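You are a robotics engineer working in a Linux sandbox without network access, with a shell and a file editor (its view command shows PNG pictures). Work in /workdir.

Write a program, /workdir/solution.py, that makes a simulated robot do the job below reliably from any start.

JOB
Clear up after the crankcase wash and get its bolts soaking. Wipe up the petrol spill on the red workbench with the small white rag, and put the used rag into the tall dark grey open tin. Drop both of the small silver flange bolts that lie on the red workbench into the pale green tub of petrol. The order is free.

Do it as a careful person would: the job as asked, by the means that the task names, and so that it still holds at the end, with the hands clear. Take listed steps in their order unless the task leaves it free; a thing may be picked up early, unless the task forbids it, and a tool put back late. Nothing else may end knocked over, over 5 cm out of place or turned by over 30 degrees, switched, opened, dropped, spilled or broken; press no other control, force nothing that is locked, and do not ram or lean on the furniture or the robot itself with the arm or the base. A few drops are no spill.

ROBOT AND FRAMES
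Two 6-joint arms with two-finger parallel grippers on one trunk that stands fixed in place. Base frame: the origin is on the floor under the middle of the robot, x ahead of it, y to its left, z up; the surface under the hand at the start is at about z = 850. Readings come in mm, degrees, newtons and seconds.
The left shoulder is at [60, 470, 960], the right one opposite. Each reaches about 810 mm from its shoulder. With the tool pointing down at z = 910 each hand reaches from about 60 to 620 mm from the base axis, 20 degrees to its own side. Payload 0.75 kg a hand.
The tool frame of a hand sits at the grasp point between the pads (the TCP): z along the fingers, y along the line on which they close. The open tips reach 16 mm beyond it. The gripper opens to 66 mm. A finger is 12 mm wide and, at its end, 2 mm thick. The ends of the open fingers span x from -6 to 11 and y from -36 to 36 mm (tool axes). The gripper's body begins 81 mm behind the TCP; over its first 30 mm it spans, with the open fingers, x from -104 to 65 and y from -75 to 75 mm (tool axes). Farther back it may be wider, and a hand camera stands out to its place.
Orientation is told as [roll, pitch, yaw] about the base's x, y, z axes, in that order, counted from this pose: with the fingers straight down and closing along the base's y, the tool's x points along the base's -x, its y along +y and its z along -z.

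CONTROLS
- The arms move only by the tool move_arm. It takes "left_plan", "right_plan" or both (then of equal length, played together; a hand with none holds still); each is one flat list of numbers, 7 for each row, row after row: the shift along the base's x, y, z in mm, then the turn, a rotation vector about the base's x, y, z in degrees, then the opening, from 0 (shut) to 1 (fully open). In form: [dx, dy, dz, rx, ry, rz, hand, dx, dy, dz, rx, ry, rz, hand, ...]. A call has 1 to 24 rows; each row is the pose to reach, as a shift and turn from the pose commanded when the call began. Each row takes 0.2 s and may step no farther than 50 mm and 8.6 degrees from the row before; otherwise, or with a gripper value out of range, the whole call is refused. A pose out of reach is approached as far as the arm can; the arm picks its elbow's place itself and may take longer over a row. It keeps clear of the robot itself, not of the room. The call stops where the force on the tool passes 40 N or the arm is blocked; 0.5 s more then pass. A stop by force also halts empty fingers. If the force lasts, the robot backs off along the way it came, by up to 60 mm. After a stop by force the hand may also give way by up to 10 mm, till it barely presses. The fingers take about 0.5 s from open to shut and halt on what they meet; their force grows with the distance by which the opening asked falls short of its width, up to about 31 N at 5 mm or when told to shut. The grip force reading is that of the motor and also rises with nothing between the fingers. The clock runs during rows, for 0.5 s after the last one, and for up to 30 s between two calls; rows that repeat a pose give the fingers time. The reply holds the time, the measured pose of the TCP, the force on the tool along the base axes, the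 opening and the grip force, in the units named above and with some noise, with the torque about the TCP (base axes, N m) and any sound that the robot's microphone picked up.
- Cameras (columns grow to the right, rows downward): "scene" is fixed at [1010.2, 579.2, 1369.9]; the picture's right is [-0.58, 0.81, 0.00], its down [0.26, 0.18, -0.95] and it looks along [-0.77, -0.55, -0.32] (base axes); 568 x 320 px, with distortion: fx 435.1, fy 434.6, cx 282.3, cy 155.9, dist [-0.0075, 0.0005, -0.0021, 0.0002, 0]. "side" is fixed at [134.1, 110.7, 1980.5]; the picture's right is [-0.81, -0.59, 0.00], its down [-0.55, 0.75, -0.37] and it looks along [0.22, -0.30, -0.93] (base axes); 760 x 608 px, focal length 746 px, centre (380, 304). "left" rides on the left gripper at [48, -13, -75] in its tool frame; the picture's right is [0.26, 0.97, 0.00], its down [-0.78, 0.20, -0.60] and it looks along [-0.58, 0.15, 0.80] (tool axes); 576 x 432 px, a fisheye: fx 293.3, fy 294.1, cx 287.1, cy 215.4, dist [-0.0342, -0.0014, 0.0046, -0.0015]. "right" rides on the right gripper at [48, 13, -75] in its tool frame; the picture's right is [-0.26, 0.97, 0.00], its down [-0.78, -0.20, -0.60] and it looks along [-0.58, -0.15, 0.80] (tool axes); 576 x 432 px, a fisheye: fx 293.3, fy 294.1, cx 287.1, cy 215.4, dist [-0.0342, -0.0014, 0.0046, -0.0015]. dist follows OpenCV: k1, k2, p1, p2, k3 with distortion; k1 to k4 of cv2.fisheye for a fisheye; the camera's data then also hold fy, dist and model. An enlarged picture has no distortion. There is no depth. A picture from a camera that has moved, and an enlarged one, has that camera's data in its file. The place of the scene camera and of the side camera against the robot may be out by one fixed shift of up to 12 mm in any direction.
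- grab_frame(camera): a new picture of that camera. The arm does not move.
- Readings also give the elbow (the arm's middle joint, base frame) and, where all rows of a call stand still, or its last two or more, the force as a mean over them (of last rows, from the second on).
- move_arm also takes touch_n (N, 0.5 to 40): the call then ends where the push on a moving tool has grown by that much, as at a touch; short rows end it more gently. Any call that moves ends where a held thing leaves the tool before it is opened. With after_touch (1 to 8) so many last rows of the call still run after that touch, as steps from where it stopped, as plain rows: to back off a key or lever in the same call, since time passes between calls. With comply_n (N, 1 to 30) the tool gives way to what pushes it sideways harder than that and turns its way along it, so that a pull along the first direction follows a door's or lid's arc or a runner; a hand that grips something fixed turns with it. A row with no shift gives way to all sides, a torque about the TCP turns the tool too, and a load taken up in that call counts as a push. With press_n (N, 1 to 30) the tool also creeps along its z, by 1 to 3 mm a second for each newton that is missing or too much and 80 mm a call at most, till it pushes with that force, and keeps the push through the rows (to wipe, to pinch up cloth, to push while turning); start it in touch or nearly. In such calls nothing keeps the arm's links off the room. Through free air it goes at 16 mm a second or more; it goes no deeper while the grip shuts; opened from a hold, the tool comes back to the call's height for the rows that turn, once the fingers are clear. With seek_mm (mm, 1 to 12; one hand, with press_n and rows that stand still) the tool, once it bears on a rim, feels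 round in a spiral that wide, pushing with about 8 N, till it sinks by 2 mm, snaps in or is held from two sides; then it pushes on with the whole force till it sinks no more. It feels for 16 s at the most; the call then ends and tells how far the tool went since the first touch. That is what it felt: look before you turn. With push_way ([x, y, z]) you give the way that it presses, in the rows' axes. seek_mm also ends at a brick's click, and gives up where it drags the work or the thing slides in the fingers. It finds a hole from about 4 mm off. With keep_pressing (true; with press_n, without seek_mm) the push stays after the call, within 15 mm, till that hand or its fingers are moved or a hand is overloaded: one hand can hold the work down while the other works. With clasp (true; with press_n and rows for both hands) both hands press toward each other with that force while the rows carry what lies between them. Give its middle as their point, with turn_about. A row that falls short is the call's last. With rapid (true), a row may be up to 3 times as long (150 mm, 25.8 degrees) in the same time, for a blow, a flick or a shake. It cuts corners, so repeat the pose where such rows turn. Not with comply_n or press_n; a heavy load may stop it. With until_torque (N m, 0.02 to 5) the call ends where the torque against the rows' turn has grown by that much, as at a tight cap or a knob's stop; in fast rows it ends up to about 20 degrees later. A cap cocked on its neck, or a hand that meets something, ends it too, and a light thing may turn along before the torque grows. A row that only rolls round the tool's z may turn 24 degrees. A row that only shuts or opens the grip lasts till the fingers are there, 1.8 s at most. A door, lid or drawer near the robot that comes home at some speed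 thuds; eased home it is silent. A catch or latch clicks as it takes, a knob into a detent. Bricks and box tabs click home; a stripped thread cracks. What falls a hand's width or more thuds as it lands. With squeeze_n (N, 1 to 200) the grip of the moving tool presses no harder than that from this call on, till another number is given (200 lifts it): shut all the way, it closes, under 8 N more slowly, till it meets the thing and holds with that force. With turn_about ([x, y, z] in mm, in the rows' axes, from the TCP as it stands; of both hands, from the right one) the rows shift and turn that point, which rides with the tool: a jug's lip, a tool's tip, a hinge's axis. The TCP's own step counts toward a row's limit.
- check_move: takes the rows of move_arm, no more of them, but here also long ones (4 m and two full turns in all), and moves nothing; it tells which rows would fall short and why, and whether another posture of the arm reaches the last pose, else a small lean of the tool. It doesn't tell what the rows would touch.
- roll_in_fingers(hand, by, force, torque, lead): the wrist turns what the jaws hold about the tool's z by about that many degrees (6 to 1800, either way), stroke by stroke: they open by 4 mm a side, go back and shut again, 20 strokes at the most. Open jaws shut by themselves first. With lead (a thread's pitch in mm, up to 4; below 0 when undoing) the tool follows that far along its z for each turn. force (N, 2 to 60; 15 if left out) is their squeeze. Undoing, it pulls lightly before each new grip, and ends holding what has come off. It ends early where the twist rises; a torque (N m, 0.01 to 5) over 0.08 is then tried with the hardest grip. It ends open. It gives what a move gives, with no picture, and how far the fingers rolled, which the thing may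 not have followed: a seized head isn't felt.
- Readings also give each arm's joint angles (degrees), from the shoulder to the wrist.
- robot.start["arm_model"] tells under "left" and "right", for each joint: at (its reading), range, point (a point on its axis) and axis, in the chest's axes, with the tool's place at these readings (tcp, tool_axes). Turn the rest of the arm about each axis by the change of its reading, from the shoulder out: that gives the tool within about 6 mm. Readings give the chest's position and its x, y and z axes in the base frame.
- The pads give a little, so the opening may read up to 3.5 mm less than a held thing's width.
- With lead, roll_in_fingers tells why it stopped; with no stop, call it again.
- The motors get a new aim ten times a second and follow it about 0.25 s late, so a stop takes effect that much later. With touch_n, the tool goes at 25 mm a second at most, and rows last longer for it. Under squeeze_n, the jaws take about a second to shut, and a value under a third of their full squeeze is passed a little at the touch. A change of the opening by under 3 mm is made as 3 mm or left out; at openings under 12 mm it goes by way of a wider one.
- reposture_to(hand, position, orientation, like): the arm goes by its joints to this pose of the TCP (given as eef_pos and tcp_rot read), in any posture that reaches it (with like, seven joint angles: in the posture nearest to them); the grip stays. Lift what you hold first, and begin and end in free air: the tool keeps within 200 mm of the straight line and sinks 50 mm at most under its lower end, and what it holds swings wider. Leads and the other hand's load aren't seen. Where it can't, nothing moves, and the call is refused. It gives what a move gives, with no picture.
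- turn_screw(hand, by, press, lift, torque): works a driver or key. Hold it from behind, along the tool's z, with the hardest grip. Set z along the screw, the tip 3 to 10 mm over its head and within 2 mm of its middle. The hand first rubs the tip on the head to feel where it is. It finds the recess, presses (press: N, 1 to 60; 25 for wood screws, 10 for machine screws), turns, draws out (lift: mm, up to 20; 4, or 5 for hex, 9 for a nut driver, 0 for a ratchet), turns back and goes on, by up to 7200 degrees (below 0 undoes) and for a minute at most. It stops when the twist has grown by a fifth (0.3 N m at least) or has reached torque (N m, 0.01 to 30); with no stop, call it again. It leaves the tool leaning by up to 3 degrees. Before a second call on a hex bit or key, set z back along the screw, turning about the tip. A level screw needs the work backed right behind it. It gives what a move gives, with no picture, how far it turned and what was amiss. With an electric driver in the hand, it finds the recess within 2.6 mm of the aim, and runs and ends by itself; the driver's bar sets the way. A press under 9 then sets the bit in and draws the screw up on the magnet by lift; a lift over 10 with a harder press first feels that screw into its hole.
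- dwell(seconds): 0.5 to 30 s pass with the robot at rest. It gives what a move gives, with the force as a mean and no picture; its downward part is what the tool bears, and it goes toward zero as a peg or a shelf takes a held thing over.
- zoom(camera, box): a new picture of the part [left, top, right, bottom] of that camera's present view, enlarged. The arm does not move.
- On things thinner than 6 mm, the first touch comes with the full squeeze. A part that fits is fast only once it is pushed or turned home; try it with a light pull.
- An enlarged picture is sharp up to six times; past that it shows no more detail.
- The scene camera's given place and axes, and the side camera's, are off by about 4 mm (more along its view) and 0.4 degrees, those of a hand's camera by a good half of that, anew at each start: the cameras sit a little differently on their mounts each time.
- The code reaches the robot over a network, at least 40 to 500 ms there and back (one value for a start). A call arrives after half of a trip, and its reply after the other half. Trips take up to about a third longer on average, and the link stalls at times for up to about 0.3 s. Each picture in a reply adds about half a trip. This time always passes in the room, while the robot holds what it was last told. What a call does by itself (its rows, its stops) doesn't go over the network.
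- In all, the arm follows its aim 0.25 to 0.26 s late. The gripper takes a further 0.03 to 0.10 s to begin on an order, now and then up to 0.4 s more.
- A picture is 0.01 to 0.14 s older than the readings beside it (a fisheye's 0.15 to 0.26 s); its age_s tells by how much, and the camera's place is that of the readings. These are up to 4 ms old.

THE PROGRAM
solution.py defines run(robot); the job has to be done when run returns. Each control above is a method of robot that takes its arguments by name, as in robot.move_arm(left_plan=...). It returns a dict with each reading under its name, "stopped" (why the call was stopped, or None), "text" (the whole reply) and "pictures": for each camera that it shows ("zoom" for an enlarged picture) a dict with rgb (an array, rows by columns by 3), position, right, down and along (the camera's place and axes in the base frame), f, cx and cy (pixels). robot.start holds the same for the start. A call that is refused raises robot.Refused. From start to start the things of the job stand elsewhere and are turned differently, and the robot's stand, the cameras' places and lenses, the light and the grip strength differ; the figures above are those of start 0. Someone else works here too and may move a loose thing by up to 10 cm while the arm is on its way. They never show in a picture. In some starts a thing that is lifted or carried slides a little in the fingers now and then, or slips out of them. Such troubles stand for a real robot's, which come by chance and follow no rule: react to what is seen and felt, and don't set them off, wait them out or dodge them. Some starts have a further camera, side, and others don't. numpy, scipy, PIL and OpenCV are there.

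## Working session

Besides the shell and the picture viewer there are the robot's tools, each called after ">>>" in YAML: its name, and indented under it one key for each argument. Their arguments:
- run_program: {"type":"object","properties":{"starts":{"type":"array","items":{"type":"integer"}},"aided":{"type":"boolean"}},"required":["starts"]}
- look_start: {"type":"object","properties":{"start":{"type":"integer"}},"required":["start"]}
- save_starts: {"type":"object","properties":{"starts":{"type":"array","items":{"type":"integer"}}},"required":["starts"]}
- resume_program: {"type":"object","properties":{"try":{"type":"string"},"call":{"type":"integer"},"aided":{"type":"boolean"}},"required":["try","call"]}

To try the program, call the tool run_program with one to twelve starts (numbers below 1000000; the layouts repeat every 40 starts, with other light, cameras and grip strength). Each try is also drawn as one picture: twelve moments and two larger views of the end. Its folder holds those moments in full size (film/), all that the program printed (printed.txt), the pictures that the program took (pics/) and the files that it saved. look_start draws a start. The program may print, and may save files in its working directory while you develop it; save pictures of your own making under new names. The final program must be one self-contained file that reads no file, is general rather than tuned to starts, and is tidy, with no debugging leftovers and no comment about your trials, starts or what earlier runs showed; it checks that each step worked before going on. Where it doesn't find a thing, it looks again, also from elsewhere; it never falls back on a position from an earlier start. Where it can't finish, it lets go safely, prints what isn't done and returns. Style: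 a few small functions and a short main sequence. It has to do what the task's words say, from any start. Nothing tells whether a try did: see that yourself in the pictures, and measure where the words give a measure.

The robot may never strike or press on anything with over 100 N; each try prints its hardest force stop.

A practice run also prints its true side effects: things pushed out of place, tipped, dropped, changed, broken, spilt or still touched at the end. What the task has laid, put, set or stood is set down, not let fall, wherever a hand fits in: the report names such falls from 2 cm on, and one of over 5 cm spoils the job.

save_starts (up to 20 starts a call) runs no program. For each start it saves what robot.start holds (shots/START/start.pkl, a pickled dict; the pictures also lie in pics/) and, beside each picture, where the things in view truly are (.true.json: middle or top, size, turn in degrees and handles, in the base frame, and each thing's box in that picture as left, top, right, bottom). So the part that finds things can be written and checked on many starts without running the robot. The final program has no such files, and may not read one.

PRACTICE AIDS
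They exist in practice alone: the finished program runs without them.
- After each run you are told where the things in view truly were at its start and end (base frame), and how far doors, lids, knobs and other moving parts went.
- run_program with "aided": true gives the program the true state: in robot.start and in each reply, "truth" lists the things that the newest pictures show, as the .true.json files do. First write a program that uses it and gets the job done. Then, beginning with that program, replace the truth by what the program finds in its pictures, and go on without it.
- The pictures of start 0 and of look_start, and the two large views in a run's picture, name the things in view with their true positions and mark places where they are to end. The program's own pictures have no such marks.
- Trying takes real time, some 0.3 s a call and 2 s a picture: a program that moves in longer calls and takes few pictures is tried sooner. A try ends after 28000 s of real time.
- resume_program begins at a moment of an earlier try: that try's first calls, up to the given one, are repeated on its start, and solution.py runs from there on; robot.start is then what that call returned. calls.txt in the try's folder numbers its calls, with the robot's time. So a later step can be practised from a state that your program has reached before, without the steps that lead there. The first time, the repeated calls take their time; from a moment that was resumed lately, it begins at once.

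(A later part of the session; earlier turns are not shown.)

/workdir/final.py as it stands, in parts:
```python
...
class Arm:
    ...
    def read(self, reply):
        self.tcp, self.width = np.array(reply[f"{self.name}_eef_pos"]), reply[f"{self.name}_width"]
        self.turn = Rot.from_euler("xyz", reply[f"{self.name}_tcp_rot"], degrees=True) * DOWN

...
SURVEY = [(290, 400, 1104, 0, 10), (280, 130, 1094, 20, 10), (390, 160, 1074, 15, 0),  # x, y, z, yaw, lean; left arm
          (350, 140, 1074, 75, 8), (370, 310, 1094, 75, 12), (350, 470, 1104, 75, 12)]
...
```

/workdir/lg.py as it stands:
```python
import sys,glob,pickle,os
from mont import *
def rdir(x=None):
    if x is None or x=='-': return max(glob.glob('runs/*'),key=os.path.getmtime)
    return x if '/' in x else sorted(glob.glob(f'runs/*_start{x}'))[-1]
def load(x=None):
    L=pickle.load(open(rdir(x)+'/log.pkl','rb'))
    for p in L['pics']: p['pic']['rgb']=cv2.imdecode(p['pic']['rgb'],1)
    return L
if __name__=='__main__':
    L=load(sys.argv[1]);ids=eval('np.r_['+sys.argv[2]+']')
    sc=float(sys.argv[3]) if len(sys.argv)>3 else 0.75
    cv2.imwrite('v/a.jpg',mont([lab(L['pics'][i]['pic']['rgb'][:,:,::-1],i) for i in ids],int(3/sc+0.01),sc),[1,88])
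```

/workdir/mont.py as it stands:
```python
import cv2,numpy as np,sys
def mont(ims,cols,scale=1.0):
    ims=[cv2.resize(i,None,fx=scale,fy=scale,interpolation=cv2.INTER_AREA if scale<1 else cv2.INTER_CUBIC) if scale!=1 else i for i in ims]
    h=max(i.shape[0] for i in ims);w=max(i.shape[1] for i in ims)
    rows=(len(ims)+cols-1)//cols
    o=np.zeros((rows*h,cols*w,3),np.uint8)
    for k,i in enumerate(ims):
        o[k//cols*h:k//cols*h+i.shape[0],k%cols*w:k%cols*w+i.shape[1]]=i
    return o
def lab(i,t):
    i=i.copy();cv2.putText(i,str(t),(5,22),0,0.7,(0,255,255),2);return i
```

>>> run_program:
  starts: [121,82,84,125,89,90,93,55,98,139,128,57]
  aided: true

```text
start 121: the program ran to its end; ended at 1279 s after 766 calls; force stops 0; side effects: none; picture: runs/013_start121/film.png
truly, at the start (base frame, mm): white rag middle [640.0, -169.0, 850.0], its own corners [[701.0, -213.0, 851.0], [677.0, -132.0, 850.0], [598.0, -135.0, 850.0], [579.0, -191.0, 850.0]], 100% lying open; waste petrol tin middle [418.0, -453.0, 925.0], turned -172.0 degrees; short flange bolt middle [275.0, -12.0, 857.0], turned 127.0 degrees; pale green tub middle [425.0, 51.0, 893.0], turned 155.0 degrees; medium flange bolt middle [267.0, -67.0, 856.0], turned -150.0 degrees; lid middle [570.0, 420.0, 1065.0], turned 90.0 degrees; motor oil bottle middle [570.0, 420.0, 961.0], turned 90.0 degrees; air valve middle [512.0, -551.0, 976.0], turned to 0.0 degrees (shut 0.0, open 90.0); measuring jug middle [580.0, 260.0, 922.0], turned -70.0 degrees
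truly, at the end (base frame, mm): white rag middle [399.0, -452.0, 860.0], its own corners [[420.0, -474.0, 855.0], [442.0, -455.0, 854.0], [379.0, -414.0, 855.0], [362.0, -445.0, 883.0]], 56% lying open; waste petrol tin middle [418.0, -453.0, 925.0], turned -172.0 degrees; short flange bolt middle [275.0, -12.0, 857.0], turned 127.0 degrees; pale green tub middle [425.0, 51.0, 893.0], turned 155.0 degrees; medium flange bolt middle [382.0, 10.0, 854.0], turned -62.0 degrees; air valve middle [512.0, -551.0, 976.0], turned to 0.0 degrees (shut 0.0, open 90.0); lid middle [570.0, 420.0, 1065.0], turned 90.0 degrees; motor oil bottle middle [570.0, 420.0, 961.0], turned 90.0 degrees; measuring jug middle [580.0, 260.0, 922.0], turned -70.0 degrees
truly, parts that move: air valve turns from 0 (shut) to 90 (open) degrees: 0 at the start, 0 to 0 on the way, 0 at the end; degreaser spray trigger turns from 0 (shut) to 20 (open) degrees: -0 at the start, -0 to -0 on the way, -0 at the end
Looking again: hook left the bolt by the tub.
Looking again: no hand gets at the thing.
Looking again: no hand gets at the thing.
Looking again: no hand gets at the thing.
Looking again: no hand gets at the thing.
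Looking again: no hand gets at the thing.
Looking again: no hand gets at the thing.
Looking again: no hand gets at the thing.
Looking again: no hand gets at the thing.
Looking again: no hand gets at the thing.
Looking again: no hand gets at the thing.
Looking again: no hand gets at the thing.
Not done: 2 bolt(s) not in the tub.

start 82: the program ran to its end; ended at 461 s after 259 calls; force stops 0; side effects: none; picture: runs/013_start82/film.png
truly, at the start (base frame, mm): white rag middle [640.0, -119.0, 850.0], its own corners [[701.0, -162.0, 851.0], [677.0, -82.0, 850.0], [598.0, -85.0, 850.0], [580.0, -140.0, 850.0]], 100% lying open; waste petrol tin middle [465.0, -339.0, 925.0], turned -97.0 degrees; short flange bolt middle [300.0, -67.0, 857.0], turned 162.0 degrees; pale green tub middle [351.0, 136.0, 893.0], turned 111.0 degrees; medium flange bolt middle [350.0, -121.0, 856.0], turned 79.0 degrees; lid middle [570.0, 470.0, 1065.0], turned 90.0 degrees; motor oil bottle middle [570.0, 470.0, 961.0], turned 90.0 degrees; air valve middle [512.0, -501.0, 976.0], turned to 0.0 degrees (shut 0.0, open 90.0); measuring jug middle [580.0, 310.0, 922.0], turned -70.0 degrees
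truly, at the end (base frame, mm): white rag middle [441.0, -339.0, 860.0], its own corners [[462.0, -358.0, 854.0], [470.0, -320.0, 855.0], [415.0, -312.0, 858.0], [408.0, -342.0, 880.0]], 45% lying open; waste petrol tin middle [465.0, -339.0, 925.0], turned -97.0 degrees; short flange bolt middle [341.0, 133.0, 862.0], turned 14.0 degrees; pale green tub middle [351.0, 136.0, 893.0], turned 111.0 degrees; medium flange bolt middle [354.0, 131.0, 857.0], turned 132.0 degrees; lid middle [570.0, 470.0, 1065.0], turned 90.0 degrees; air valve middle [512.0, -501.0, 976.0], turned to 0.0 degrees (shut 0.0, open 90.0); motor oil bottle middle [570.0, 470.0, 961.0], turned 90.0 degrees; measuring jug middle [580.0, 310.0, 922.0], turned -70.0 degrees; degreaser spray trigger middle [570.0, 124.0, 1075.0], turned to -0.0 degrees (shut 0.0, open 20.0)
truly, parts that move: air valve turns from 0 (shut) to 90 (open) degrees: 0 at the start, 0 to 0 on the way, 0 at the end; degreaser spray trigger turns from 0 (shut) to 20 (open) degrees: -0 at the start, -0 to -0 on the way, -0 at the end
Looking again: the rag slipped out of the fingers.
All done.

start 84: the program ran to its end; ended at 468 s after 243 calls; force stops 0; side effects: none; picture: runs/013_start84/film.png
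truly, at the start (base frame, mm): white rag middle [640.0, 181.0, 850.0], its own corners [[701.0, 137.0, 851.0], [677.0, 218.0, 850.0], [598.0, 215.0, 850.0], [579.0, 159.0, 850.0]], 100% lying open; waste petrol tin middle [368.0, -9.0, 925.0], turned -68.0 degrees; short flange bolt middle [475.0, 271.0, 857.0], turned -10.0 degrees; pale green tub middle [416.0, 452.0, 893.0], turned 94.0 degrees; medium flange bolt middle [280.0, 110.0, 856.0], turned -128.0 degrees; degreaser spray trigger middle [570.0, 423.0, 1075.0], turned to -0.0 degrees (shut 0.0, open 20.0); air valve middle [512.0, -201.0, 976.0], turned to 0.0 degrees (shut 0.0, open 90.0); degreaser spray middle [570.0, 460.0, 985.0], turned 90.0 degrees
truly, at the end (base frame, mm): white rag middle [367.0, -1.0, 858.0], its own corners [[392.0, -43.0, 857.0], [385.0, -1.0, 854.0], [362.0, 48.0, 854.0], [324.0, 18.0, 856.0]], 57% lying open; waste petrol tin middle [368.0, -9.0, 925.0], turned -68.0 degrees; short flange bolt middle [437.0, 464.0, 857.0], turned -28.0 degrees; pale green tub middle [416.0, 452.0, 893.0], turned 94.0 degrees; medium flange bolt middle [427.0, 434.0, 857.0], turned 177.0 degrees; degreaser spray trigger middle [570.0, 423.0, 1075.0], turned to -0.0 degrees (shut 0.0, open 20.0); degreaser spray middle [570.0, 460.0, 985.0], turned 90.0 degrees; air valve middle [512.0, -201.0, 976.0], turned to 0.0 degrees (shut 0.0, open 90.0); measuring jug middle [590.0, 612.0, 922.0], turned -70.0 degrees; chrome collar middle [560.0, 320.0, 860.0], turned 90.0 degrees
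truly, parts that move: degreaser spray trigger turns from 0 (shut) to 20 (open) degrees: -0 at the start, -0 to -0 on the way, -0 at the end; air valve turns from 0 (shut) to 90 (open) degrees: 0 at the start, 0 to 0 on the way, 0 at the end
Looking again: hook left the bolt by the tub.
All done.

start 125: the program ran to its end; ended at 440 s after 238 calls; force stops 0; side effects: none; picture: runs/013_start125/film.png
truly, at the start (base frame, mm): white rag middle [640.0, 181.0, 850.0], its own corners [[701.0, 137.0, 851.0], [677.0, 218.0, 850.0], [598.0, 215.0, 850.0], [579.0, 159.0, 850.0]], 100% lying open; waste petrol tin middle [338.0, -29.0, 925.0], turned 159.0 degrees; short flange bolt middle [468.0, 247.0, 857.0], turned -14.0 degrees; pale green tub middle [398.0, 404.0, 893.0], turned 80.0 degrees; medium flange bolt middle [298.0, 206.0, 856.0], turned -175.0 degrees; degreaser spray trigger middle [570.0, 423.0, 1075.0], turned to -0.0 degrees (shut 0.0, open 20.0); air valve middle [512.0, -201.0, 976.0], turned to 0.0 degrees (shut 0.0, open 90.0); degreaser spray middle [570.0, 460.0, 985.0], turned 90.0 degrees; chrome collar middle [560.0, 320.0, 860.0], turned 90.0 degrees
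truly, at the end (base frame, mm): white rag middle [332.0, -26.0, 859.0], its own corners [[379.0, -71.0, 863.0], [320.0, -34.0, 854.0], [312.0, 19.0, 854.0], [304.0, -23.0, 856.0]], 40% lying open; waste petrol tin middle [338.0, -29.0, 925.0], turned 158.0 degrees; short flange bolt middle [409.0, 421.0, 858.0], turned -41.0 degrees; pale green tub middle [398.0, 404.0, 893.0], turned 80.0 degrees; medium flange bolt middle [389.0, 382.0, 857.0], turned 162.0 degrees; degreaser spray trigger middle [570.0, 423.0, 1075.0], turned to -0.0 degrees (shut 0.0, open 20.0); degreaser spray middle [570.0, 460.0, 985.0], turned 90.0 degrees; air valve middle [512.0, -201.0, 976.0], turned to 0.0 degrees (shut 0.0, open 90.0); measuring jug middle [580.0, 610.0, 922.0], turned -70.0 degrees; lid middle [570.0, 770.0, 1065.0], turned 90.0 degrees; chrome collar middle [560.0, 320.0, 860.0], turned 90.0 degrees
truly, parts that move: degreaser spray trigger turns from 0 (shut) to 20 (open) degrees: -0 at the start, -0 to -0 on the way, -0 at the end; air valve turns from 0 (shut) to 90 (open) degrees: 0 at the start, 0 to 0 on the way, 0 at the end
Looking again: the rag slipped out of the fingers.
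All done.

start 89: the program ran to its end; ended at 426 s after 259 calls; force stops 0; side effects: none; picture: runs/013_start89/film.png
truly, at the start (base frame, mm): white rag middle [640.0, -119.0, 850.0], its own corners [[701.0, -163.0, 851.0], [677.0, -82.0, 850.0], [598.0, -85.0, 850.0], [579.0, -141.0, 850.0]], 100% lying open; waste petrol tin middle [422.0, -401.0, 925.0], turned 107.0 degrees; short flange bolt middle [354.0, 31.0, 857.0], turned -126.0 degrees; pale green tub middle [396.0, 140.0, 893.0], turned -164.0 degrees; medium flange bolt middle [302.0, -13.0, 856.0], turned -108.0 degrees; lid middle [570.0, 470.0, 1065.0], turned 90.0 degrees; motor oil bottle middle [570.0, 470.0, 961.0], turned 90.0 degrees; measuring jug middle [580.0, 310.0, 922.0], turned -70.0 degrees; air valve middle [512.0, -501.0, 976.0], turned to 0.0 degrees (shut 0.0, open 90.0)
truly, at the end (base frame, mm): white rag middle [404.0, -404.0, 860.0], its own corners [[413.0, -440.0, 854.0], [444.0, -397.0, 854.0], [381.0, -368.0, 854.0], [369.0, -414.0, 868.0]], 57% lying open; waste petrol tin middle [422.0, -401.0, 925.0], turned 107.0 degrees; short flange bolt middle [422.0, 134.0, 872.0], turned 10.0 degrees; pale green tub middle [396.0, 140.0, 893.0], turned -164.0 degrees; medium flange bolt middle [393.0, 122.0, 858.0], turned -6.0 degrees; air valve middle [512.0, -501.0, 976.0], turned to 0.0 degrees (shut 0.0, open 90.0); lid middle [570.0, 470.0, 1065.0], turned 90.0 degrees; motor oil bottle middle [570.0, 470.0, 961.0], turned 90.0 degrees; measuring jug middle [580.0, 310.0, 922.0], turned -70.0 degrees
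truly, parts that move: air valve turns from 0 (shut) to 90 (open) degrees: 0 at the start, 0 to 0 on the way, 0 at the end; degreaser spray trigger turns from 0 (shut) to 20 (open) degrees: -0 at the start, -0 to -0 on the way, -0 at the end
Looking again: hook left the bolt by the tub.
All done.

start 90: the program ran to its end; ended at 587 s after 313 calls; force stops 0; side effects: none; picture: runs/013_start90/film.png
truly, at the start (base frame, mm): white rag middle [640.0, -119.0, 850.0], its own corners [[701.0, -163.0, 851.0], [677.0, -82.0, 850.0], [598.0, -85.0, 850.0], [579.0, -141.0, 850.0]], 100% lying open; waste petrol tin middle [399.0, -334.0, 925.0], turned -124.0 degrees; short flange bolt middle [429.0, -11.0, 857.0], turned 155.0 degrees; pale green tub middle [358.0, 154.0, 893.0], turned 2.0 degrees; medium flange bolt middle [314.0, -208.0, 856.0], turned 18.0 degrees; lid middle [570.0, 470.0, 1065.0], turned 90.0 degrees; motor oil bottle middle [570.0, 470.0, 961.0], turned 90.0 degrees; measuring jug middle [580.0, 310.0, 922.0], turned -70.0 degrees; air valve middle [512.0, -501.0, 976.0], turned to 0.0 degrees (shut 0.0, open 90.0)
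truly, at the end (base frame, mm): white rag middle [391.0, -324.0, 858.0], its own corners [[419.0, -363.0, 854.0], [392.0, -298.0, 854.0], [353.0, -310.0, 854.0], [368.0, -361.0, 857.0]], 57% lying open; waste petrol tin middle [399.0, -334.0, 925.0], turned -124.0 degrees; short flange bolt middle [336.0, 142.0, 858.0], turned 98.0 degrees; pale green tub middle [358.0, 154.0, 893.0], turned 2.0 degrees; medium flange bolt middle [350.0, 171.0, 860.0], turned 135.0 degrees; lid middle [570.0, 470.0, 1065.0], turned 90.0 degrees; air valve middle [512.0, -501.0, 976.0], turned to 0.0 degrees (shut 0.0, open 90.0); motor oil bottle middle [570.0, 470.0, 961.0], turned 90.0 degrees; measuring jug middle [580.0, 310.0, 922.0], turned -70.0 degrees; degreaser spray trigger middle [570.0, 123.0, 1075.0], turned to -0.0 degrees (shut 0.0, open 20.0)
truly, parts that move: air valve turns from 0 (shut) to 90 (open) degrees: 0 at the start, 0 to 0 on the way, 0 at the end; degreaser spray trigger turns from 0 (shut) to 20 (open) degrees: -0 at the start, -0 to -0 on the way, -0 at the end
Looking again: the tub is out of this arm's reach.
Looking again: the rag slipped out of the fingers.
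All done.

start 93: the program ran to its end; ended at 432 s after 258 calls; force stops 0; side effects: none; picture: runs/013_start93/film.png
truly, at the start (base frame, mm): white rag middle [640.0, -119.0, 850.0], its own corners [[701.0, -163.0, 851.0], [677.0, -82.0, 850.0], [598.0, -85.0, 850.0], [579.0, -141.0, 850.0]], 100% lying open; waste petrol tin middle [420.0, -396.0, 925.0], turned 94.0 degrees; short flange bolt middle [272.0, -41.0, 857.0], turned -115.0 degrees; pale green tub middle [344.0, 70.0, 893.0], turned 143.0 degrees; medium flange bolt middle [310.0, -188.0, 856.0], turned 141.0 degrees; lid middle [570.0, 470.0, 1065.0], turned 90.0 degrees; motor oil bottle middle [570.0, 470.0, 961.0], turned 90.0 degrees; measuring jug middle [580.0, 310.0, 922.0], turned -70.0 degrees; air valve middle [512.0, -501.0, 976.0], turned to 0.0 degrees (shut 0.0, open 90.0)
truly, at the end (base frame, mm): white rag middle [411.0, -392.0, 859.0], its own corners [[405.0, -411.0, 854.0], [435.0, -371.0, 854.0], [384.0, -367.0, 854.0], [383.0, -420.0, 857.0]], 51% lying open; waste petrol tin middle [420.0, -396.0, 925.0], turned 94.0 degrees; short flange bolt middle [348.0, 59.0, 865.0], turned -71.0 degrees; pale green tub middle [344.0, 70.0, 893.0], turned 143.0 degrees; medium flange bolt middle [348.0, 53.0, 858.0], turned -135.0 degrees; air valve middle [512.0, -501.0, 976.0], turned to 0.0 degrees (shut 0.0, open 90.0); lid middle [570.0, 470.0, 1065.0], turned 90.0 degrees; motor oil bottle middle [570.0, 470.0, 961.0], turned 90.0 degrees; measuring jug middle [580.0, 310.0, 922.0], turned -70.0 degrees; degreaser spray trigger middle [570.0, 123.0, 1075.0], turned to -0.0 degrees (shut 0.0, open 20.0)
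truly, parts that move: air valve turns from 0 (shut) to 90 (open) degrees: 0 at the start, 0 to 0 on the way, 0 at the end; degreaser spray trigger turns from 0 (shut) to 20 (open) degrees: -0 at the start, -0 to -0 on the way, -0 at the end
Looking again: the rag slipped out of the fingers.
All done.

start 55: the program ran to its end; ended at 463 s after 258 calls; force stops 0; side effects: none; picture: runs/013_start55/film.png
truly, at the start (base frame, mm): white rag middle [640.0, -119.0, 850.0], its own corners [[701.0, -163.0, 851.0], [677.0, -82.0, 850.0], [598.0, -85.0, 850.0], [579.0, -141.0, 850.0]], 100% lying open; waste petrol tin middle [462.0, -441.0, 925.0], turned -1.0 degrees; short flange bolt middle [283.0, 28.0, 857.0], turned 176.0 degrees; pale green tub middle [398.0, 115.0, 893.0], turned 179.0 degrees; medium flange bolt middle [294.0, -148.0, 856.0], turned 77.0 degrees; lid middle [570.0, 470.0, 1065.0], turned 90.0 degrees; motor oil bottle middle [570.0, 470.0, 961.0], turned 90.0 degrees; air valve middle [512.0, -501.0, 976.0], turned to 0.0 degrees (shut 0.0, open 90.0); measuring jug middle [580.0, 310.0, 922.0], turned -70.0 degrees
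truly, at the end (base frame, mm): white rag middle [447.0, -438.0, 862.0], its own corners [[436.0, -432.0, 854.0], [481.0, -441.0, 854.0], [426.0, -415.0, 859.0], [459.0, -422.0, 869.0]], 32% lying open; waste petrol tin middle [462.0, -441.0, 925.0], turned -1.0 degrees; short flange bolt middle [385.0, 128.0, 860.0], turned 121.0 degrees; pale green tub middle [398.0, 115.0, 893.0], turned 179.0 degrees; medium flange bolt middle [401.0, 128.0, 857.0], turned 131.0 degrees; air valve middle [512.0, -501.0, 976.0], turned to 0.0 degrees (shut 0.0, open 90.0); lid middle [570.0, 470.0, 1065.0], turned 90.0 degrees; motor oil bottle middle [570.0, 470.0, 961.0], turned 90.0 degrees; measuring jug middle [580.0, 310.0, 922.0], turned -70.0 degrees; degreaser spray trigger middle [570.0, 123.0, 1075.0], turned to -0.0 degrees (shut 0.0, open 20.0)
truly, parts that move: air valve turns from 0 (shut) to 90 (open) degrees: 0 at the start, 0 to 0 on the way, 0 at the end; degreaser spray trigger turns from 0 (shut) to 20 (open) degrees: -0 at the start, -0 to -0 on the way, -0 at the end
Looking again: the rag slipped out of the fingers.
All done.

start 98: the program ran to its end; ended at 435 s after 239 calls; force stops 0; side effects: none; picture: runs/013_start98/film.png
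truly, at the start (base frame, mm): white rag middle [640.0, 181.0, 850.0], its own corners [[701.0, 137.0, 851.0], [677.0, 218.0, 850.0], [598.0, 215.0, 850.0], [579.0, 159.0, 850.0]], 100% lying open; waste petrol tin middle [454.0, -45.0, 925.0], turned -108.0 degrees; short flange bolt middle [321.0, 176.0, 857.0], turned 33.0 degrees; pale green tub middle [347.0, 380.0, 893.0], turned 147.0 degrees; medium flange bolt middle [406.0, 84.0, 856.0], turned 176.0 degrees; degreaser spray trigger middle [570.0, 423.0, 1075.0], turned to -0.0 degrees (shut 0.0, open 20.0); air valve middle [512.0, -201.0, 976.0], turned to 0.0 degrees (shut 0.0, open 90.0); degreaser spray middle [570.0, 460.0, 985.0], turned 90.0 degrees; chrome collar middle [560.0, 320.0, 860.0], turned 90.0 degrees
truly, at the end (base frame, mm): white rag middle [450.0, -42.0, 861.0], its own corners [[484.0, -67.0, 854.0], [451.0, -34.0, 854.0], [418.0, -36.0, 854.0], [446.0, -68.0, 862.0]], 39% lying open; waste petrol tin middle [454.0, -45.0, 925.0], turned -108.0 degrees; short flange bolt middle [370.0, 393.0, 860.0], turned -70.0 degrees; pale green tub middle [347.0, 380.0, 893.0], turned 147.0 degrees; medium flange bolt middle [362.0, 368.0, 858.0], turned -21.0 degrees; degreaser spray trigger middle [570.0, 423.0, 1075.0], turned to -0.0 degrees (shut 0.0, open 20.0); degreaser spray middle [570.0, 460.0, 985.0], turned 90.0 degrees; air valve middle [512.0, -201.0, 976.0], turned to 0.0 degrees (shut 0.0, open 90.0); measuring jug middle [580.0, 610.0, 922.0], turned -70.0 degrees; chrome collar middle [560.0, 320.0, 860.0], turned 90.0 degrees
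truly, parts that move: degreaser spray trigger turns from 0 (shut) to 20 (open) degrees: -0 at the start, -0 to -0 on the way, -0 at the end; air valve turns from 0 (shut) to 90 (open) degrees: 0 at the start, 0 to 0 on the way, 0 at the end
Looking again: the rag slipped out of the fingers.
All done.

start 139: the program ran to its end; ended at 1252 s after 775 calls; force stops 0; side effects: none; picture: runs/013_start139/film.png
truly, at the start (base frame, mm): white rag middle [590.0, -119.0, 850.0], its own corners [[651.0, -163.0, 851.0], [627.0, -82.0, 850.0], [548.0, -85.0, 850.0], [529.0, -141.0, 850.0]], 100% lying open; waste petrol tin middle [413.0, -365.0, 925.0], turned 92.0 degrees; short flange bolt middle [208.0, 33.0, 857.0], turned -148.0 degrees; pale green tub middle [316.0, 123.0, 893.0], turned -30.0 degrees; medium flange bolt middle [268.0, -236.0, 856.0], turned 42.0 degrees; lid middle [520.0, 470.0, 1065.0], turned 90.0 degrees; motor oil bottle middle [520.0, 470.0, 961.0], turned 90.0 degrees; measuring jug middle [530.0, 310.0, 922.0], turned -70.0 degrees; air valve middle [462.0, -501.0, 976.0], turned to 0.0 degrees (shut 0.0, open 90.0); degreaser spray trigger middle [520.0, 123.0, 1075.0], turned to -0.0 degrees (shut 0.0, open 20.0); degreaser spray middle [520.0, 160.0, 985.0], turned 90.0 degrees
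truly, at the end (base frame, mm): white rag middle [399.0, -370.0, 861.0], its own corners [[422.0, -369.0, 854.0], [428.0, -347.0, 856.0], [384.0, -376.0, 855.0], [359.0, -358.0, 855.0]], 40% lying open; waste petrol tin middle [413.0, -365.0, 925.0], turned 92.0 degrees; short flange bolt middle [269.0, 93.0, 853.0], turned -82.0 degrees; pale green tub middle [316.0, 123.0, 893.0], turned -31.0 degrees; medium flange bolt middle [331.0, 110.0, 858.0], turned -105.0 degrees; lid middle [520.0, 470.0, 1065.0], turned 90.0 degrees; air valve middle [462.0, -501.0, 976.0], turned to 0.0 degrees (shut 0.0, open 90.0); motor oil bottle middle [520.0, 470.0, 961.0], turned 90.0 degrees; measuring jug middle [530.0, 310.0, 922.0], turned -70.0 degrees; degreaser spray trigger middle [520.0, 123.0, 1075.0], turned to -0.0 degrees (shut 0.0, open 20.0); degreaser spray middle [520.0, 160.0, 985.0], turned 90.0 degrees
truly, parts that move: air valve turns from 0 (shut) to 90 (open) degrees: 0 at the start, 0 to 0 on the way, 0 at the end; degreaser spray trigger turns from 0 (shut) to 20 (open) degrees: -0 at the start, -0 to -0 on the way, -0 at the end
Looking again: hook left the bolt by the tub.
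Looking again: a bolt was not seen.
Looking again: no hand gets at the thing.
Looking again: no hand gets at the thing.
Looking again: no hand gets at the thing.
Looking again: no hand gets at the thing.
Looking again: a bolt was not seen.
Looking again: no hand gets at the thing.
Looking again: no hand gets at the thing.
Looking again: a bolt was not seen.
Looking again: no hand gets at the thing.
Looking again: no hand gets at the thing.
Not done: 1 bolt(s) not in the tub.

start 128: the program ran to its end; ended at 390 s after 232 calls; force stops 0; side effects: none; picture: runs/013_start128/film.png
truly, at the start (base frame, mm): white rag middle [640.0, 181.0, 850.0], its own corners [[701.0, 137.0, 851.0], [677.0, 218.0, 850.0], [598.0, 215.0, 850.0], [579.0, 159.0, 850.0]], 100% lying open; waste petrol tin middle [422.0, -91.0, 925.0], turned 37.0 degrees; short flange bolt middle [316.0, 388.0, 857.0], turned -10.0 degrees; pale green tub middle [445.0, 286.0, 893.0], turned -119.0 degrees; medium flange bolt middle [270.0, 93.0, 856.0], turned -45.0 degrees; degreaser spray trigger middle [570.0, 423.0, 1075.0], turned to -0.0 degrees (shut 0.0, open 20.0); air valve middle [512.0, -201.0, 976.0], turned to 0.0 degrees (shut 0.0, open 90.0); degreaser spray middle [570.0, 460.0, 985.0], turned 90.0 degrees; chrome collar middle [560.0, 320.0, 860.0], turned 90.0 degrees
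truly, at the end (base frame, mm): white rag middle [422.0, -91.0, 859.0], its own corners [[428.0, -148.0, 854.0], [452.0, -90.0, 857.0], [408.0, -45.0, 864.0], [403.0, -75.0, 854.0]], 51% lying open; waste petrol tin middle [422.0, -91.0, 925.0], turned 37.0 degrees; short flange bolt middle [458.0, 266.0, 860.0], turned -173.0 degrees; pale green tub middle [445.0, 286.0, 893.0], turned -119.0 degrees; medium flange bolt middle [449.0, 286.0, 858.0], turned -29.0 degrees; degreaser spray trigger middle [570.0, 423.0, 1075.0], turned to -0.0 degrees (shut 0.0, open 20.0); degreaser spray middle [570.0, 460.0, 985.0], turned 90.0 degrees; air valve middle [512.0, -201.0, 976.0], turned to 0.0 degrees (shut 0.0, open 90.0); measuring jug middle [580.0, 610.0, 922.0], turned -70.0 degrees; chrome collar middle [560.0, 320.0, 860.0], turned 90.0 degrees
truly, parts that move: degreaser spray trigger turns from 0 (shut) to 20 (open) degrees: -0 at the start, -0 to -0 on the way, -0 at the end; air valve turns from 0 (shut) to 90 (open) degrees: 0 at the start, 0 to 0 on the way, 0 at the end
Looking again: the tin is no longer where it was.
All done.

start 57: the program ran to its end; ended at 349 s after 180 calls; force stops 0; side effects: none; picture: runs/013_start57/film.png
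truly, at the start (base frame, mm): white rag middle [640.0, 181.0, 850.0], its own corners [[701.0, 137.0, 851.0], [677.0, 218.0, 850.0], [598.0, 215.0, 850.0], [579.0, 159.0, 850.0]], 100% lying open; waste petrol tin middle [407.0, -47.0, 925.0], turned -155.0 degrees; short flange bolt middle [338.0, 360.0, 857.0], turned -178.0 degrees; pale green tub middle [324.0, 281.0, 893.0], turned -177.0 degrees; medium flange bolt middle [302.0, 193.0, 856.0], turned 128.0 degrees; degreaser spray trigger middle [570.0, 423.0, 1075.0], turned to -0.0 degrees (shut 0.0, open 20.0); air valve middle [512.0, -201.0, 976.0], turned to 0.0 degrees (shut 0.0, open 90.0); degreaser spray middle [570.0, 460.0, 985.0], turned 90.0 degrees; chrome collar middle [560.0, 320.0, 860.0], turned 90.0 degrees
truly, at the end (base frame, mm): white rag middle [402.0, -34.0, 860.0], its own corners [[435.0, -56.0, 854.0], [404.0, -31.0, 854.0], [399.0, -10.0, 854.0], [363.0, -25.0, 855.0]], 44% lying open; waste petrol tin middle [407.0, -47.0, 925.0], turned -155.0 degrees; short flange bolt middle [314.0, 267.0, 858.0], turned 160.0 degrees; pale green tub middle [324.0, 281.0, 893.0], turned -177.0 degrees; medium flange bolt middle [330.0, 293.0, 857.0], turned -122.0 degrees; degreaser spray trigger middle [570.0, 423.0, 1075.0], turned to -0.0 degrees (shut 0.0, open 20.0); degreaser spray middle [570.0, 460.0, 985.0], turned 90.0 degrees; air valve middle [512.0, -201.0, 976.0], turned to 0.0 degrees (shut 0.0, open 90.0); measuring jug middle [580.0, 610.0, 922.0], turned -70.0 degrees; chrome collar middle [560.0, 320.0, 860.0], turned 90.0 degrees
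truly, parts that move: degreaser spray trigger turns from 0 (shut) to 20 (open) degrees: -0 at the start, -0 to -0 on the way, -0 at the end; air valve turns from 0 (shut) to 90 (open) degrees: 0 at the start, 0 to 0 on the way, 0 at the end
All done.
```

```bash
cd /workdir && grep -v -E "like|find t" runs/013_start84/log.txt | grep -n -A62 "HOOK N" | cut -c1-130 | awk 'NR<14 || NR>48' ; grep -A22 "SURVEY \[1[0-9]" runs/013_start84/log.txt | grep -v -E "like|find t"| cut -c1-130; python3 - <<'E'
from lg import *
import glob
for d in sorted(glob.glob('runs/013*')):
    L=pickle.load(open(d+'/log.pkl','rb'));last={}
    for i,p in enumerate(L['pics']):
        for t in p['truth'] or []:
            if 'rag' in t['name'] or 'bolt' in t['name']: continue
            c=np.r_[t['centre'],t.get('yaw',0)]
            if t['name'] in last and np.abs(c-last[t['name']][1]).max()>0.6: print(d,t['name'],last[t['name']],i,c)
            last[t['name']]=i,c
            if 'jug' in t['name']: J=t
print(J)
E
```

```text
66:   HOOK N near
67-   HOOK at [419, 518, 850, 0, 33, 0]
68-60 t122/333 l 1 at [279, 105, 1009, 6, 14, -128] err [1, -2, -1, 0, 0, 0] F [1, 0, -10] w 4.1 24.2  
69-62 t128/342 l 2 at [419, 516, 1027, 0, 30, 0] err [0, -3, 17, 0, -3, 0] F [-15, -7, -7] w 4.1 24.5  
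70-63 t130/345 l 1 at [422, 519, 925, 0, 33, 0] err [3, 0, 5, 0, 0, 0] F [3, 2, 7] w 4.1 24.0  
71-   look 14 True [7.4, -4.3, 2.8, -0.6, 2.0, 2.3] true [424.8, 519.7, 924.5, 0.3, 32.5, 0.4]
72-      TRUTH moved medium flange bolt [419, 525, 928] [412, 524, 864]
73-      TRUTH moved measuring jug [580, 610, 922] [590, 612, 922]
74-65 t133/351 l 1 at [417, 518, 861, 0, 33, 0] err [-2, -1, -1, 0, 0, 0] F [3, 2, 6] w 4.1 23.5  
75-      TRUTH moved medium flange bolt [412, 524, 864] [412, 525, 856]
76-66 t136/354 l 1 at [417, 518, 861, 0, 33, 0] err [0, 0, 0, 0, 0, 0] F [-5, -3, -1] w 13.1 0.0  
77-67 t138/357 l 1 at [416, 516, 924, 2, 35, 1] err [-2, -2, -16, 1, 1, 1] F [-1, 0, -10] w 13.1 0.2  
78-68 t140/359 l 1 at [420, 519, 1152, 0, 33, 0] err [4, 3, 12, -2, -1, 0] F [-16, -9, -14] w 26.3 0.0  
114-104 t197/433 l 2 at [357, 331, 1091, 2, -12, -87] err [2, -4, -3, 1, 0, 0] F [15, -10, 8] w 66.1 0.1  
115-105 t198/434 l 1 at [356, 335, 1094, 0, -12, -87] err [1, 0, 0, 0, 0, 0] F [14, -11, 10] w 66.1 0.0  
116-   look 25 True [2.3, -3.8, 0.6, -1.2, 0.3, 1.3] true [357.0, 333.8, 1094.6, 0.2, -11.5, -86.9]
117-107 t200/438 l 1 at [356, 335, 1101, 0, -12, -87] err [-1, 1, -3, 0, 0, 0] F [-2, 0, -9] w 66.1 0.0  
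118-108 t202/441 l 2 at [336, 496, 1110, 0, -11, -87] err [1, 1, 6, 0, 1, 0] F [15, -2, 10] w 66.1 0.0  
119-109 t203/442 l 1 at [335, 496, 1104, 1, -12, -87] err [0, 1, 0, 0, 0, 0] F [13, 0, 9] w 66.1 0.1  
120-   look 26 True [2.0, -3.8, 0.3, -1.4, -0.4, 1.3] true [336.2, 495.3, 1103.9, -0.2, -11.7, -86.7]
121-111 t206/446 l 1 at [332, 496, 1142, -1, -12, -86] err [-4, 0, 2, -1, 0, 0] F [-11, 1, -13] w 66.1 0.1  
122-112 t210/451 l 2 at [307, 470, 1138, 1, 0, -1] err [7, 0, -2, 1, 0, -1] F [14, -1, 9] w 66.1 0.1  
123-113 t211/452 l 1 at [299, 469, 1141, 0, 0, 0] err [-1, -1, 1, 0, 0, 0] F [12, -1, 12] w 66.1 0.1  
124-   bolts [([415.3, 517.8], 165, 0.58), ([477.9, 265.7], 169, 0.52)]
125-   SURVEY [15, 16, 17, 18, 19, 20, 21, 22, 23, 24, 25, 26] tin [369.5 -14.5] tub [419. 446.] rag ([644, 172], 9748) spill ([44
126-== END survey 
127-115 t226/474 l 2 at [408, 517, 1142, -18, 28, 136] err [-8, -1, 1, 2, -1, 0] F [-12, -8, -10] w 41.0 0.1  
128-116 t228/476 l 1 at [418, 518, 933, -21, 29, 135] err [3, 0, 3, -1, 0, 0] F [2, 1, 6] w 41.0 0.2  
   SURVEY [15, 16, 17, 18, 19, 20, 21, 22, 23, 24, 25, 26] tin [369.5 -14.5] tub [419. 446.] rag ([644, 172], 9748) spill ([440, 1
== END survey 
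115 t226/474 l 2 at [408, 517, 1142, -18, 28, 136] err [-8, -1, 1, 2, -1, 0] F [-12, -8, -10] w 41.0 0.1  
116 t228/476 l 1 at [418, 518, 933, -21, 29, 135] err [3, 0, 3, -1, 0, 0] F [2, 1, 6] w 41.0 0.2  
   look 27 True [3.1, -1.3, 3.8, -1.5, 0.1, 2.0] true [418.1, 519.7, 936.4, -21.3, 28.6, 136.2]
   bolts [([414.1, 517.9], 167, 0.55)]
118 t230/480 l 1 at [415, 520, 949, -20, 30, 137] err [-3, 0, -17, 2, 1, 1] F [0, 0, -11] w 52.9 0.1  
119 t232/481 l 2 at [415, 520, 968, -21, 28, 136] err [1, 2, 1, 0, 0, 1] F [1, 1, -11] w 52.9 0.0  
120 t233/482 l 1 at [416, 517, 901, -22, 28, 134] err [2, -1, 16, -1, -1, -1] F [2, 2, 6] w 52.9 0.0  
   look 28 True [3.0, -0.9, 3.6, -1.4, 0.1, 2.2] true [415.9, 517.2, 900.7, -22.2, 28.1, 134.6]
   bolts [([414.5, 517.9], 167, 0.52)]
122 t236/486 l 1 at [415, 517, 857, -21, 29, 135] err [0, -1, 1, 0, 0, 0] F [3, 0, 6] w 28.1 0.1  
123 t238/489 l 1 at [415, 517, 855, -21, 29, 135] err [0, 1, -1, 0, 0, 0] F [1, 2, 10] w 27.5 0.0 P 
124 t241/494 l 1 at [416, 517, 855, -21, 29, 135] err [0, 0, 0, 0, 0, 0] F [1, -1, 8] w 4.7 24.1 P 
125 t243/497 l 1 at [409, 516, 913, -19, 30, 136] err [-7, -2, -17, 2, 1, 1] F [0, -2, -11] w 4.1 24.1  
== END pinch 
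== END take_bolt 
126 t244/499 l 1 at [412, 516, 1009, -19, 30, 136] err [3, 0, 0, 0, 0, 0] F [2, -1, -10] w 4.1 23.9  
128 t251/512 l 2 at [419, 448, 1021, 1, 2, -1] err [0, 2, 12, 1, 2, -1] F [-14, 2, -7] w 4.1 23.9  
129 t253/514 l 1 at [421, 448, 984, 0, 0, 0] err [2, 2, 5, 0, 0, 0] F [3, 1, 7] w 4.1 24.2  
   look 29 True [0.5, -4.8, 1.7, -1.2, -0.2, 1.9] true [418.0, 446.3, 981.4, -0.7, -0.2, -0.5]
runs/013_start125 waste petrol tin (37, array([338., -29., 925., 159.])) 38 [338. -29. 925. 158.]
runs/013_start139 pale green tub (29, array([316., 123., 893., -30.])) 30 [316. 123. 893. -31.]
runs/013_start84 measuring jug (14, array([580., 610., 922., -70.])) 15 [590. 612. 922. -70.]
{'name': 'measuring jug', 'centre': [580.0, 610.0, 922.0], 'size': [173.0, 120.0, 145.0], 'yaw': -70.0, 'tilt': 0, 'foot_top_z': [850.0, 995.0], 'handles': [[607.0, 534.0, 930.0]]}
```

```bash
cd /workdir && python3 - <<'E'
from lg import *
import glob,re
TT=[];FF=[];rat=[]
for d in sorted(glob.glob('runs/01[0-3]*')):
    L=pickle.load(open(d+'/log.pkl','rb'));txt=open(d+'/log.txt').read();best=None
    for bl,ids,tub in re.findall(r'bolts (\[[^\n]*\])\n   SURVEY (\[.*?\]) tin .*? tub (\S+)',txt):
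        if tub=='None': continue
        B=eval(bl);ids=eval(ids)
        T={t['name']:np.array(t['centre'][:2]) for i in ids for t in L['pics'][i]['truth'] if 'bolt' in t['name'] and t['centre'][2]<865}
        if best is None: best=B[0][2]
        for p,h,s in B:
            ok=any(np.linalg.norm(np.array(p)-c)<15 for c in T.values())
            (TT if ok else FF).append((s,round(s/best,2),d[5:],p))
print(sorted(TT)[:12]);print(sorted(TT,key=lambda x:x[1])[:6]);print(len(TT),len(FF),sorted(FF)[::-1][:12])
E
```

```text
[(0.4, 0.71, '012_start50', [429.0, -10.2]), (0.41, 0.73, '012_start50', [428.3, -10.0]), (0.41, 0.75, '011_start10', [430.8, -10.8]), (0.41, 0.79, '012_start58', [407.1, 84.8]), (0.41, 0.8, '013_start98', [408.2, 84.8]), (0.42, 0.75, '012_start50', [428.5, -10.0]), (0.42, 0.76, '013_start90', [429.4, -10.8]), (0.42, 0.76, '013_start90', [429.9, -11.0]), (0.42, 0.78, '011_start18', [407.1, 83.9]), (0.42, 0.78, '012_start55', [281.0, 28.4]), (0.43, 0.78, '011_start10', [430.1, -10.1]), (0.43, 0.8, '013_start55', [280.7, 28.6])]
[(0.4, 0.71, '012_start50', [429.0, -10.2]), (0.41, 0.73, '012_start50', [428.3, -10.0]), (0.41, 0.75, '011_start10', [430.8, -10.8]), (0.42, 0.75, '012_start50', [428.5, -10.0]), (0.42, 0.76, '013_start90', [429.9, -11.0]), (0.42, 0.76, '013_start90', [429.4, -10.8])]
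152 17 [(0.52, 1.04, '010_start14', [356.6, 385.9]), (0.36, 0.65, '013_start90', [510.8, -202.3]), (0.34, 0.68, '010_start14', [393.1, 421.4]), (0.34, 0.63, '012_start55', [411.2, -115.5]), (0.34, 0.63, '012_start55', [411.1, -115.4]), (0.34, 0.63, '012_start55', [411.1, -115.5]), (0.33, 0.61, '012_start55', [411.1, -115.4]), (0.33, 0.61, '012_start55', [411.1, -115.5]), (0.33, 0.61, '012_start55', [411.1, -115.5]), (0.33, 0.61, '012_start55', [411.1, -115.9]), (0.33, 0.61, '012_start55', [411.0, -115.8]), (0.32, 0.59, '012_start99', [643.1, -62.2])]
```

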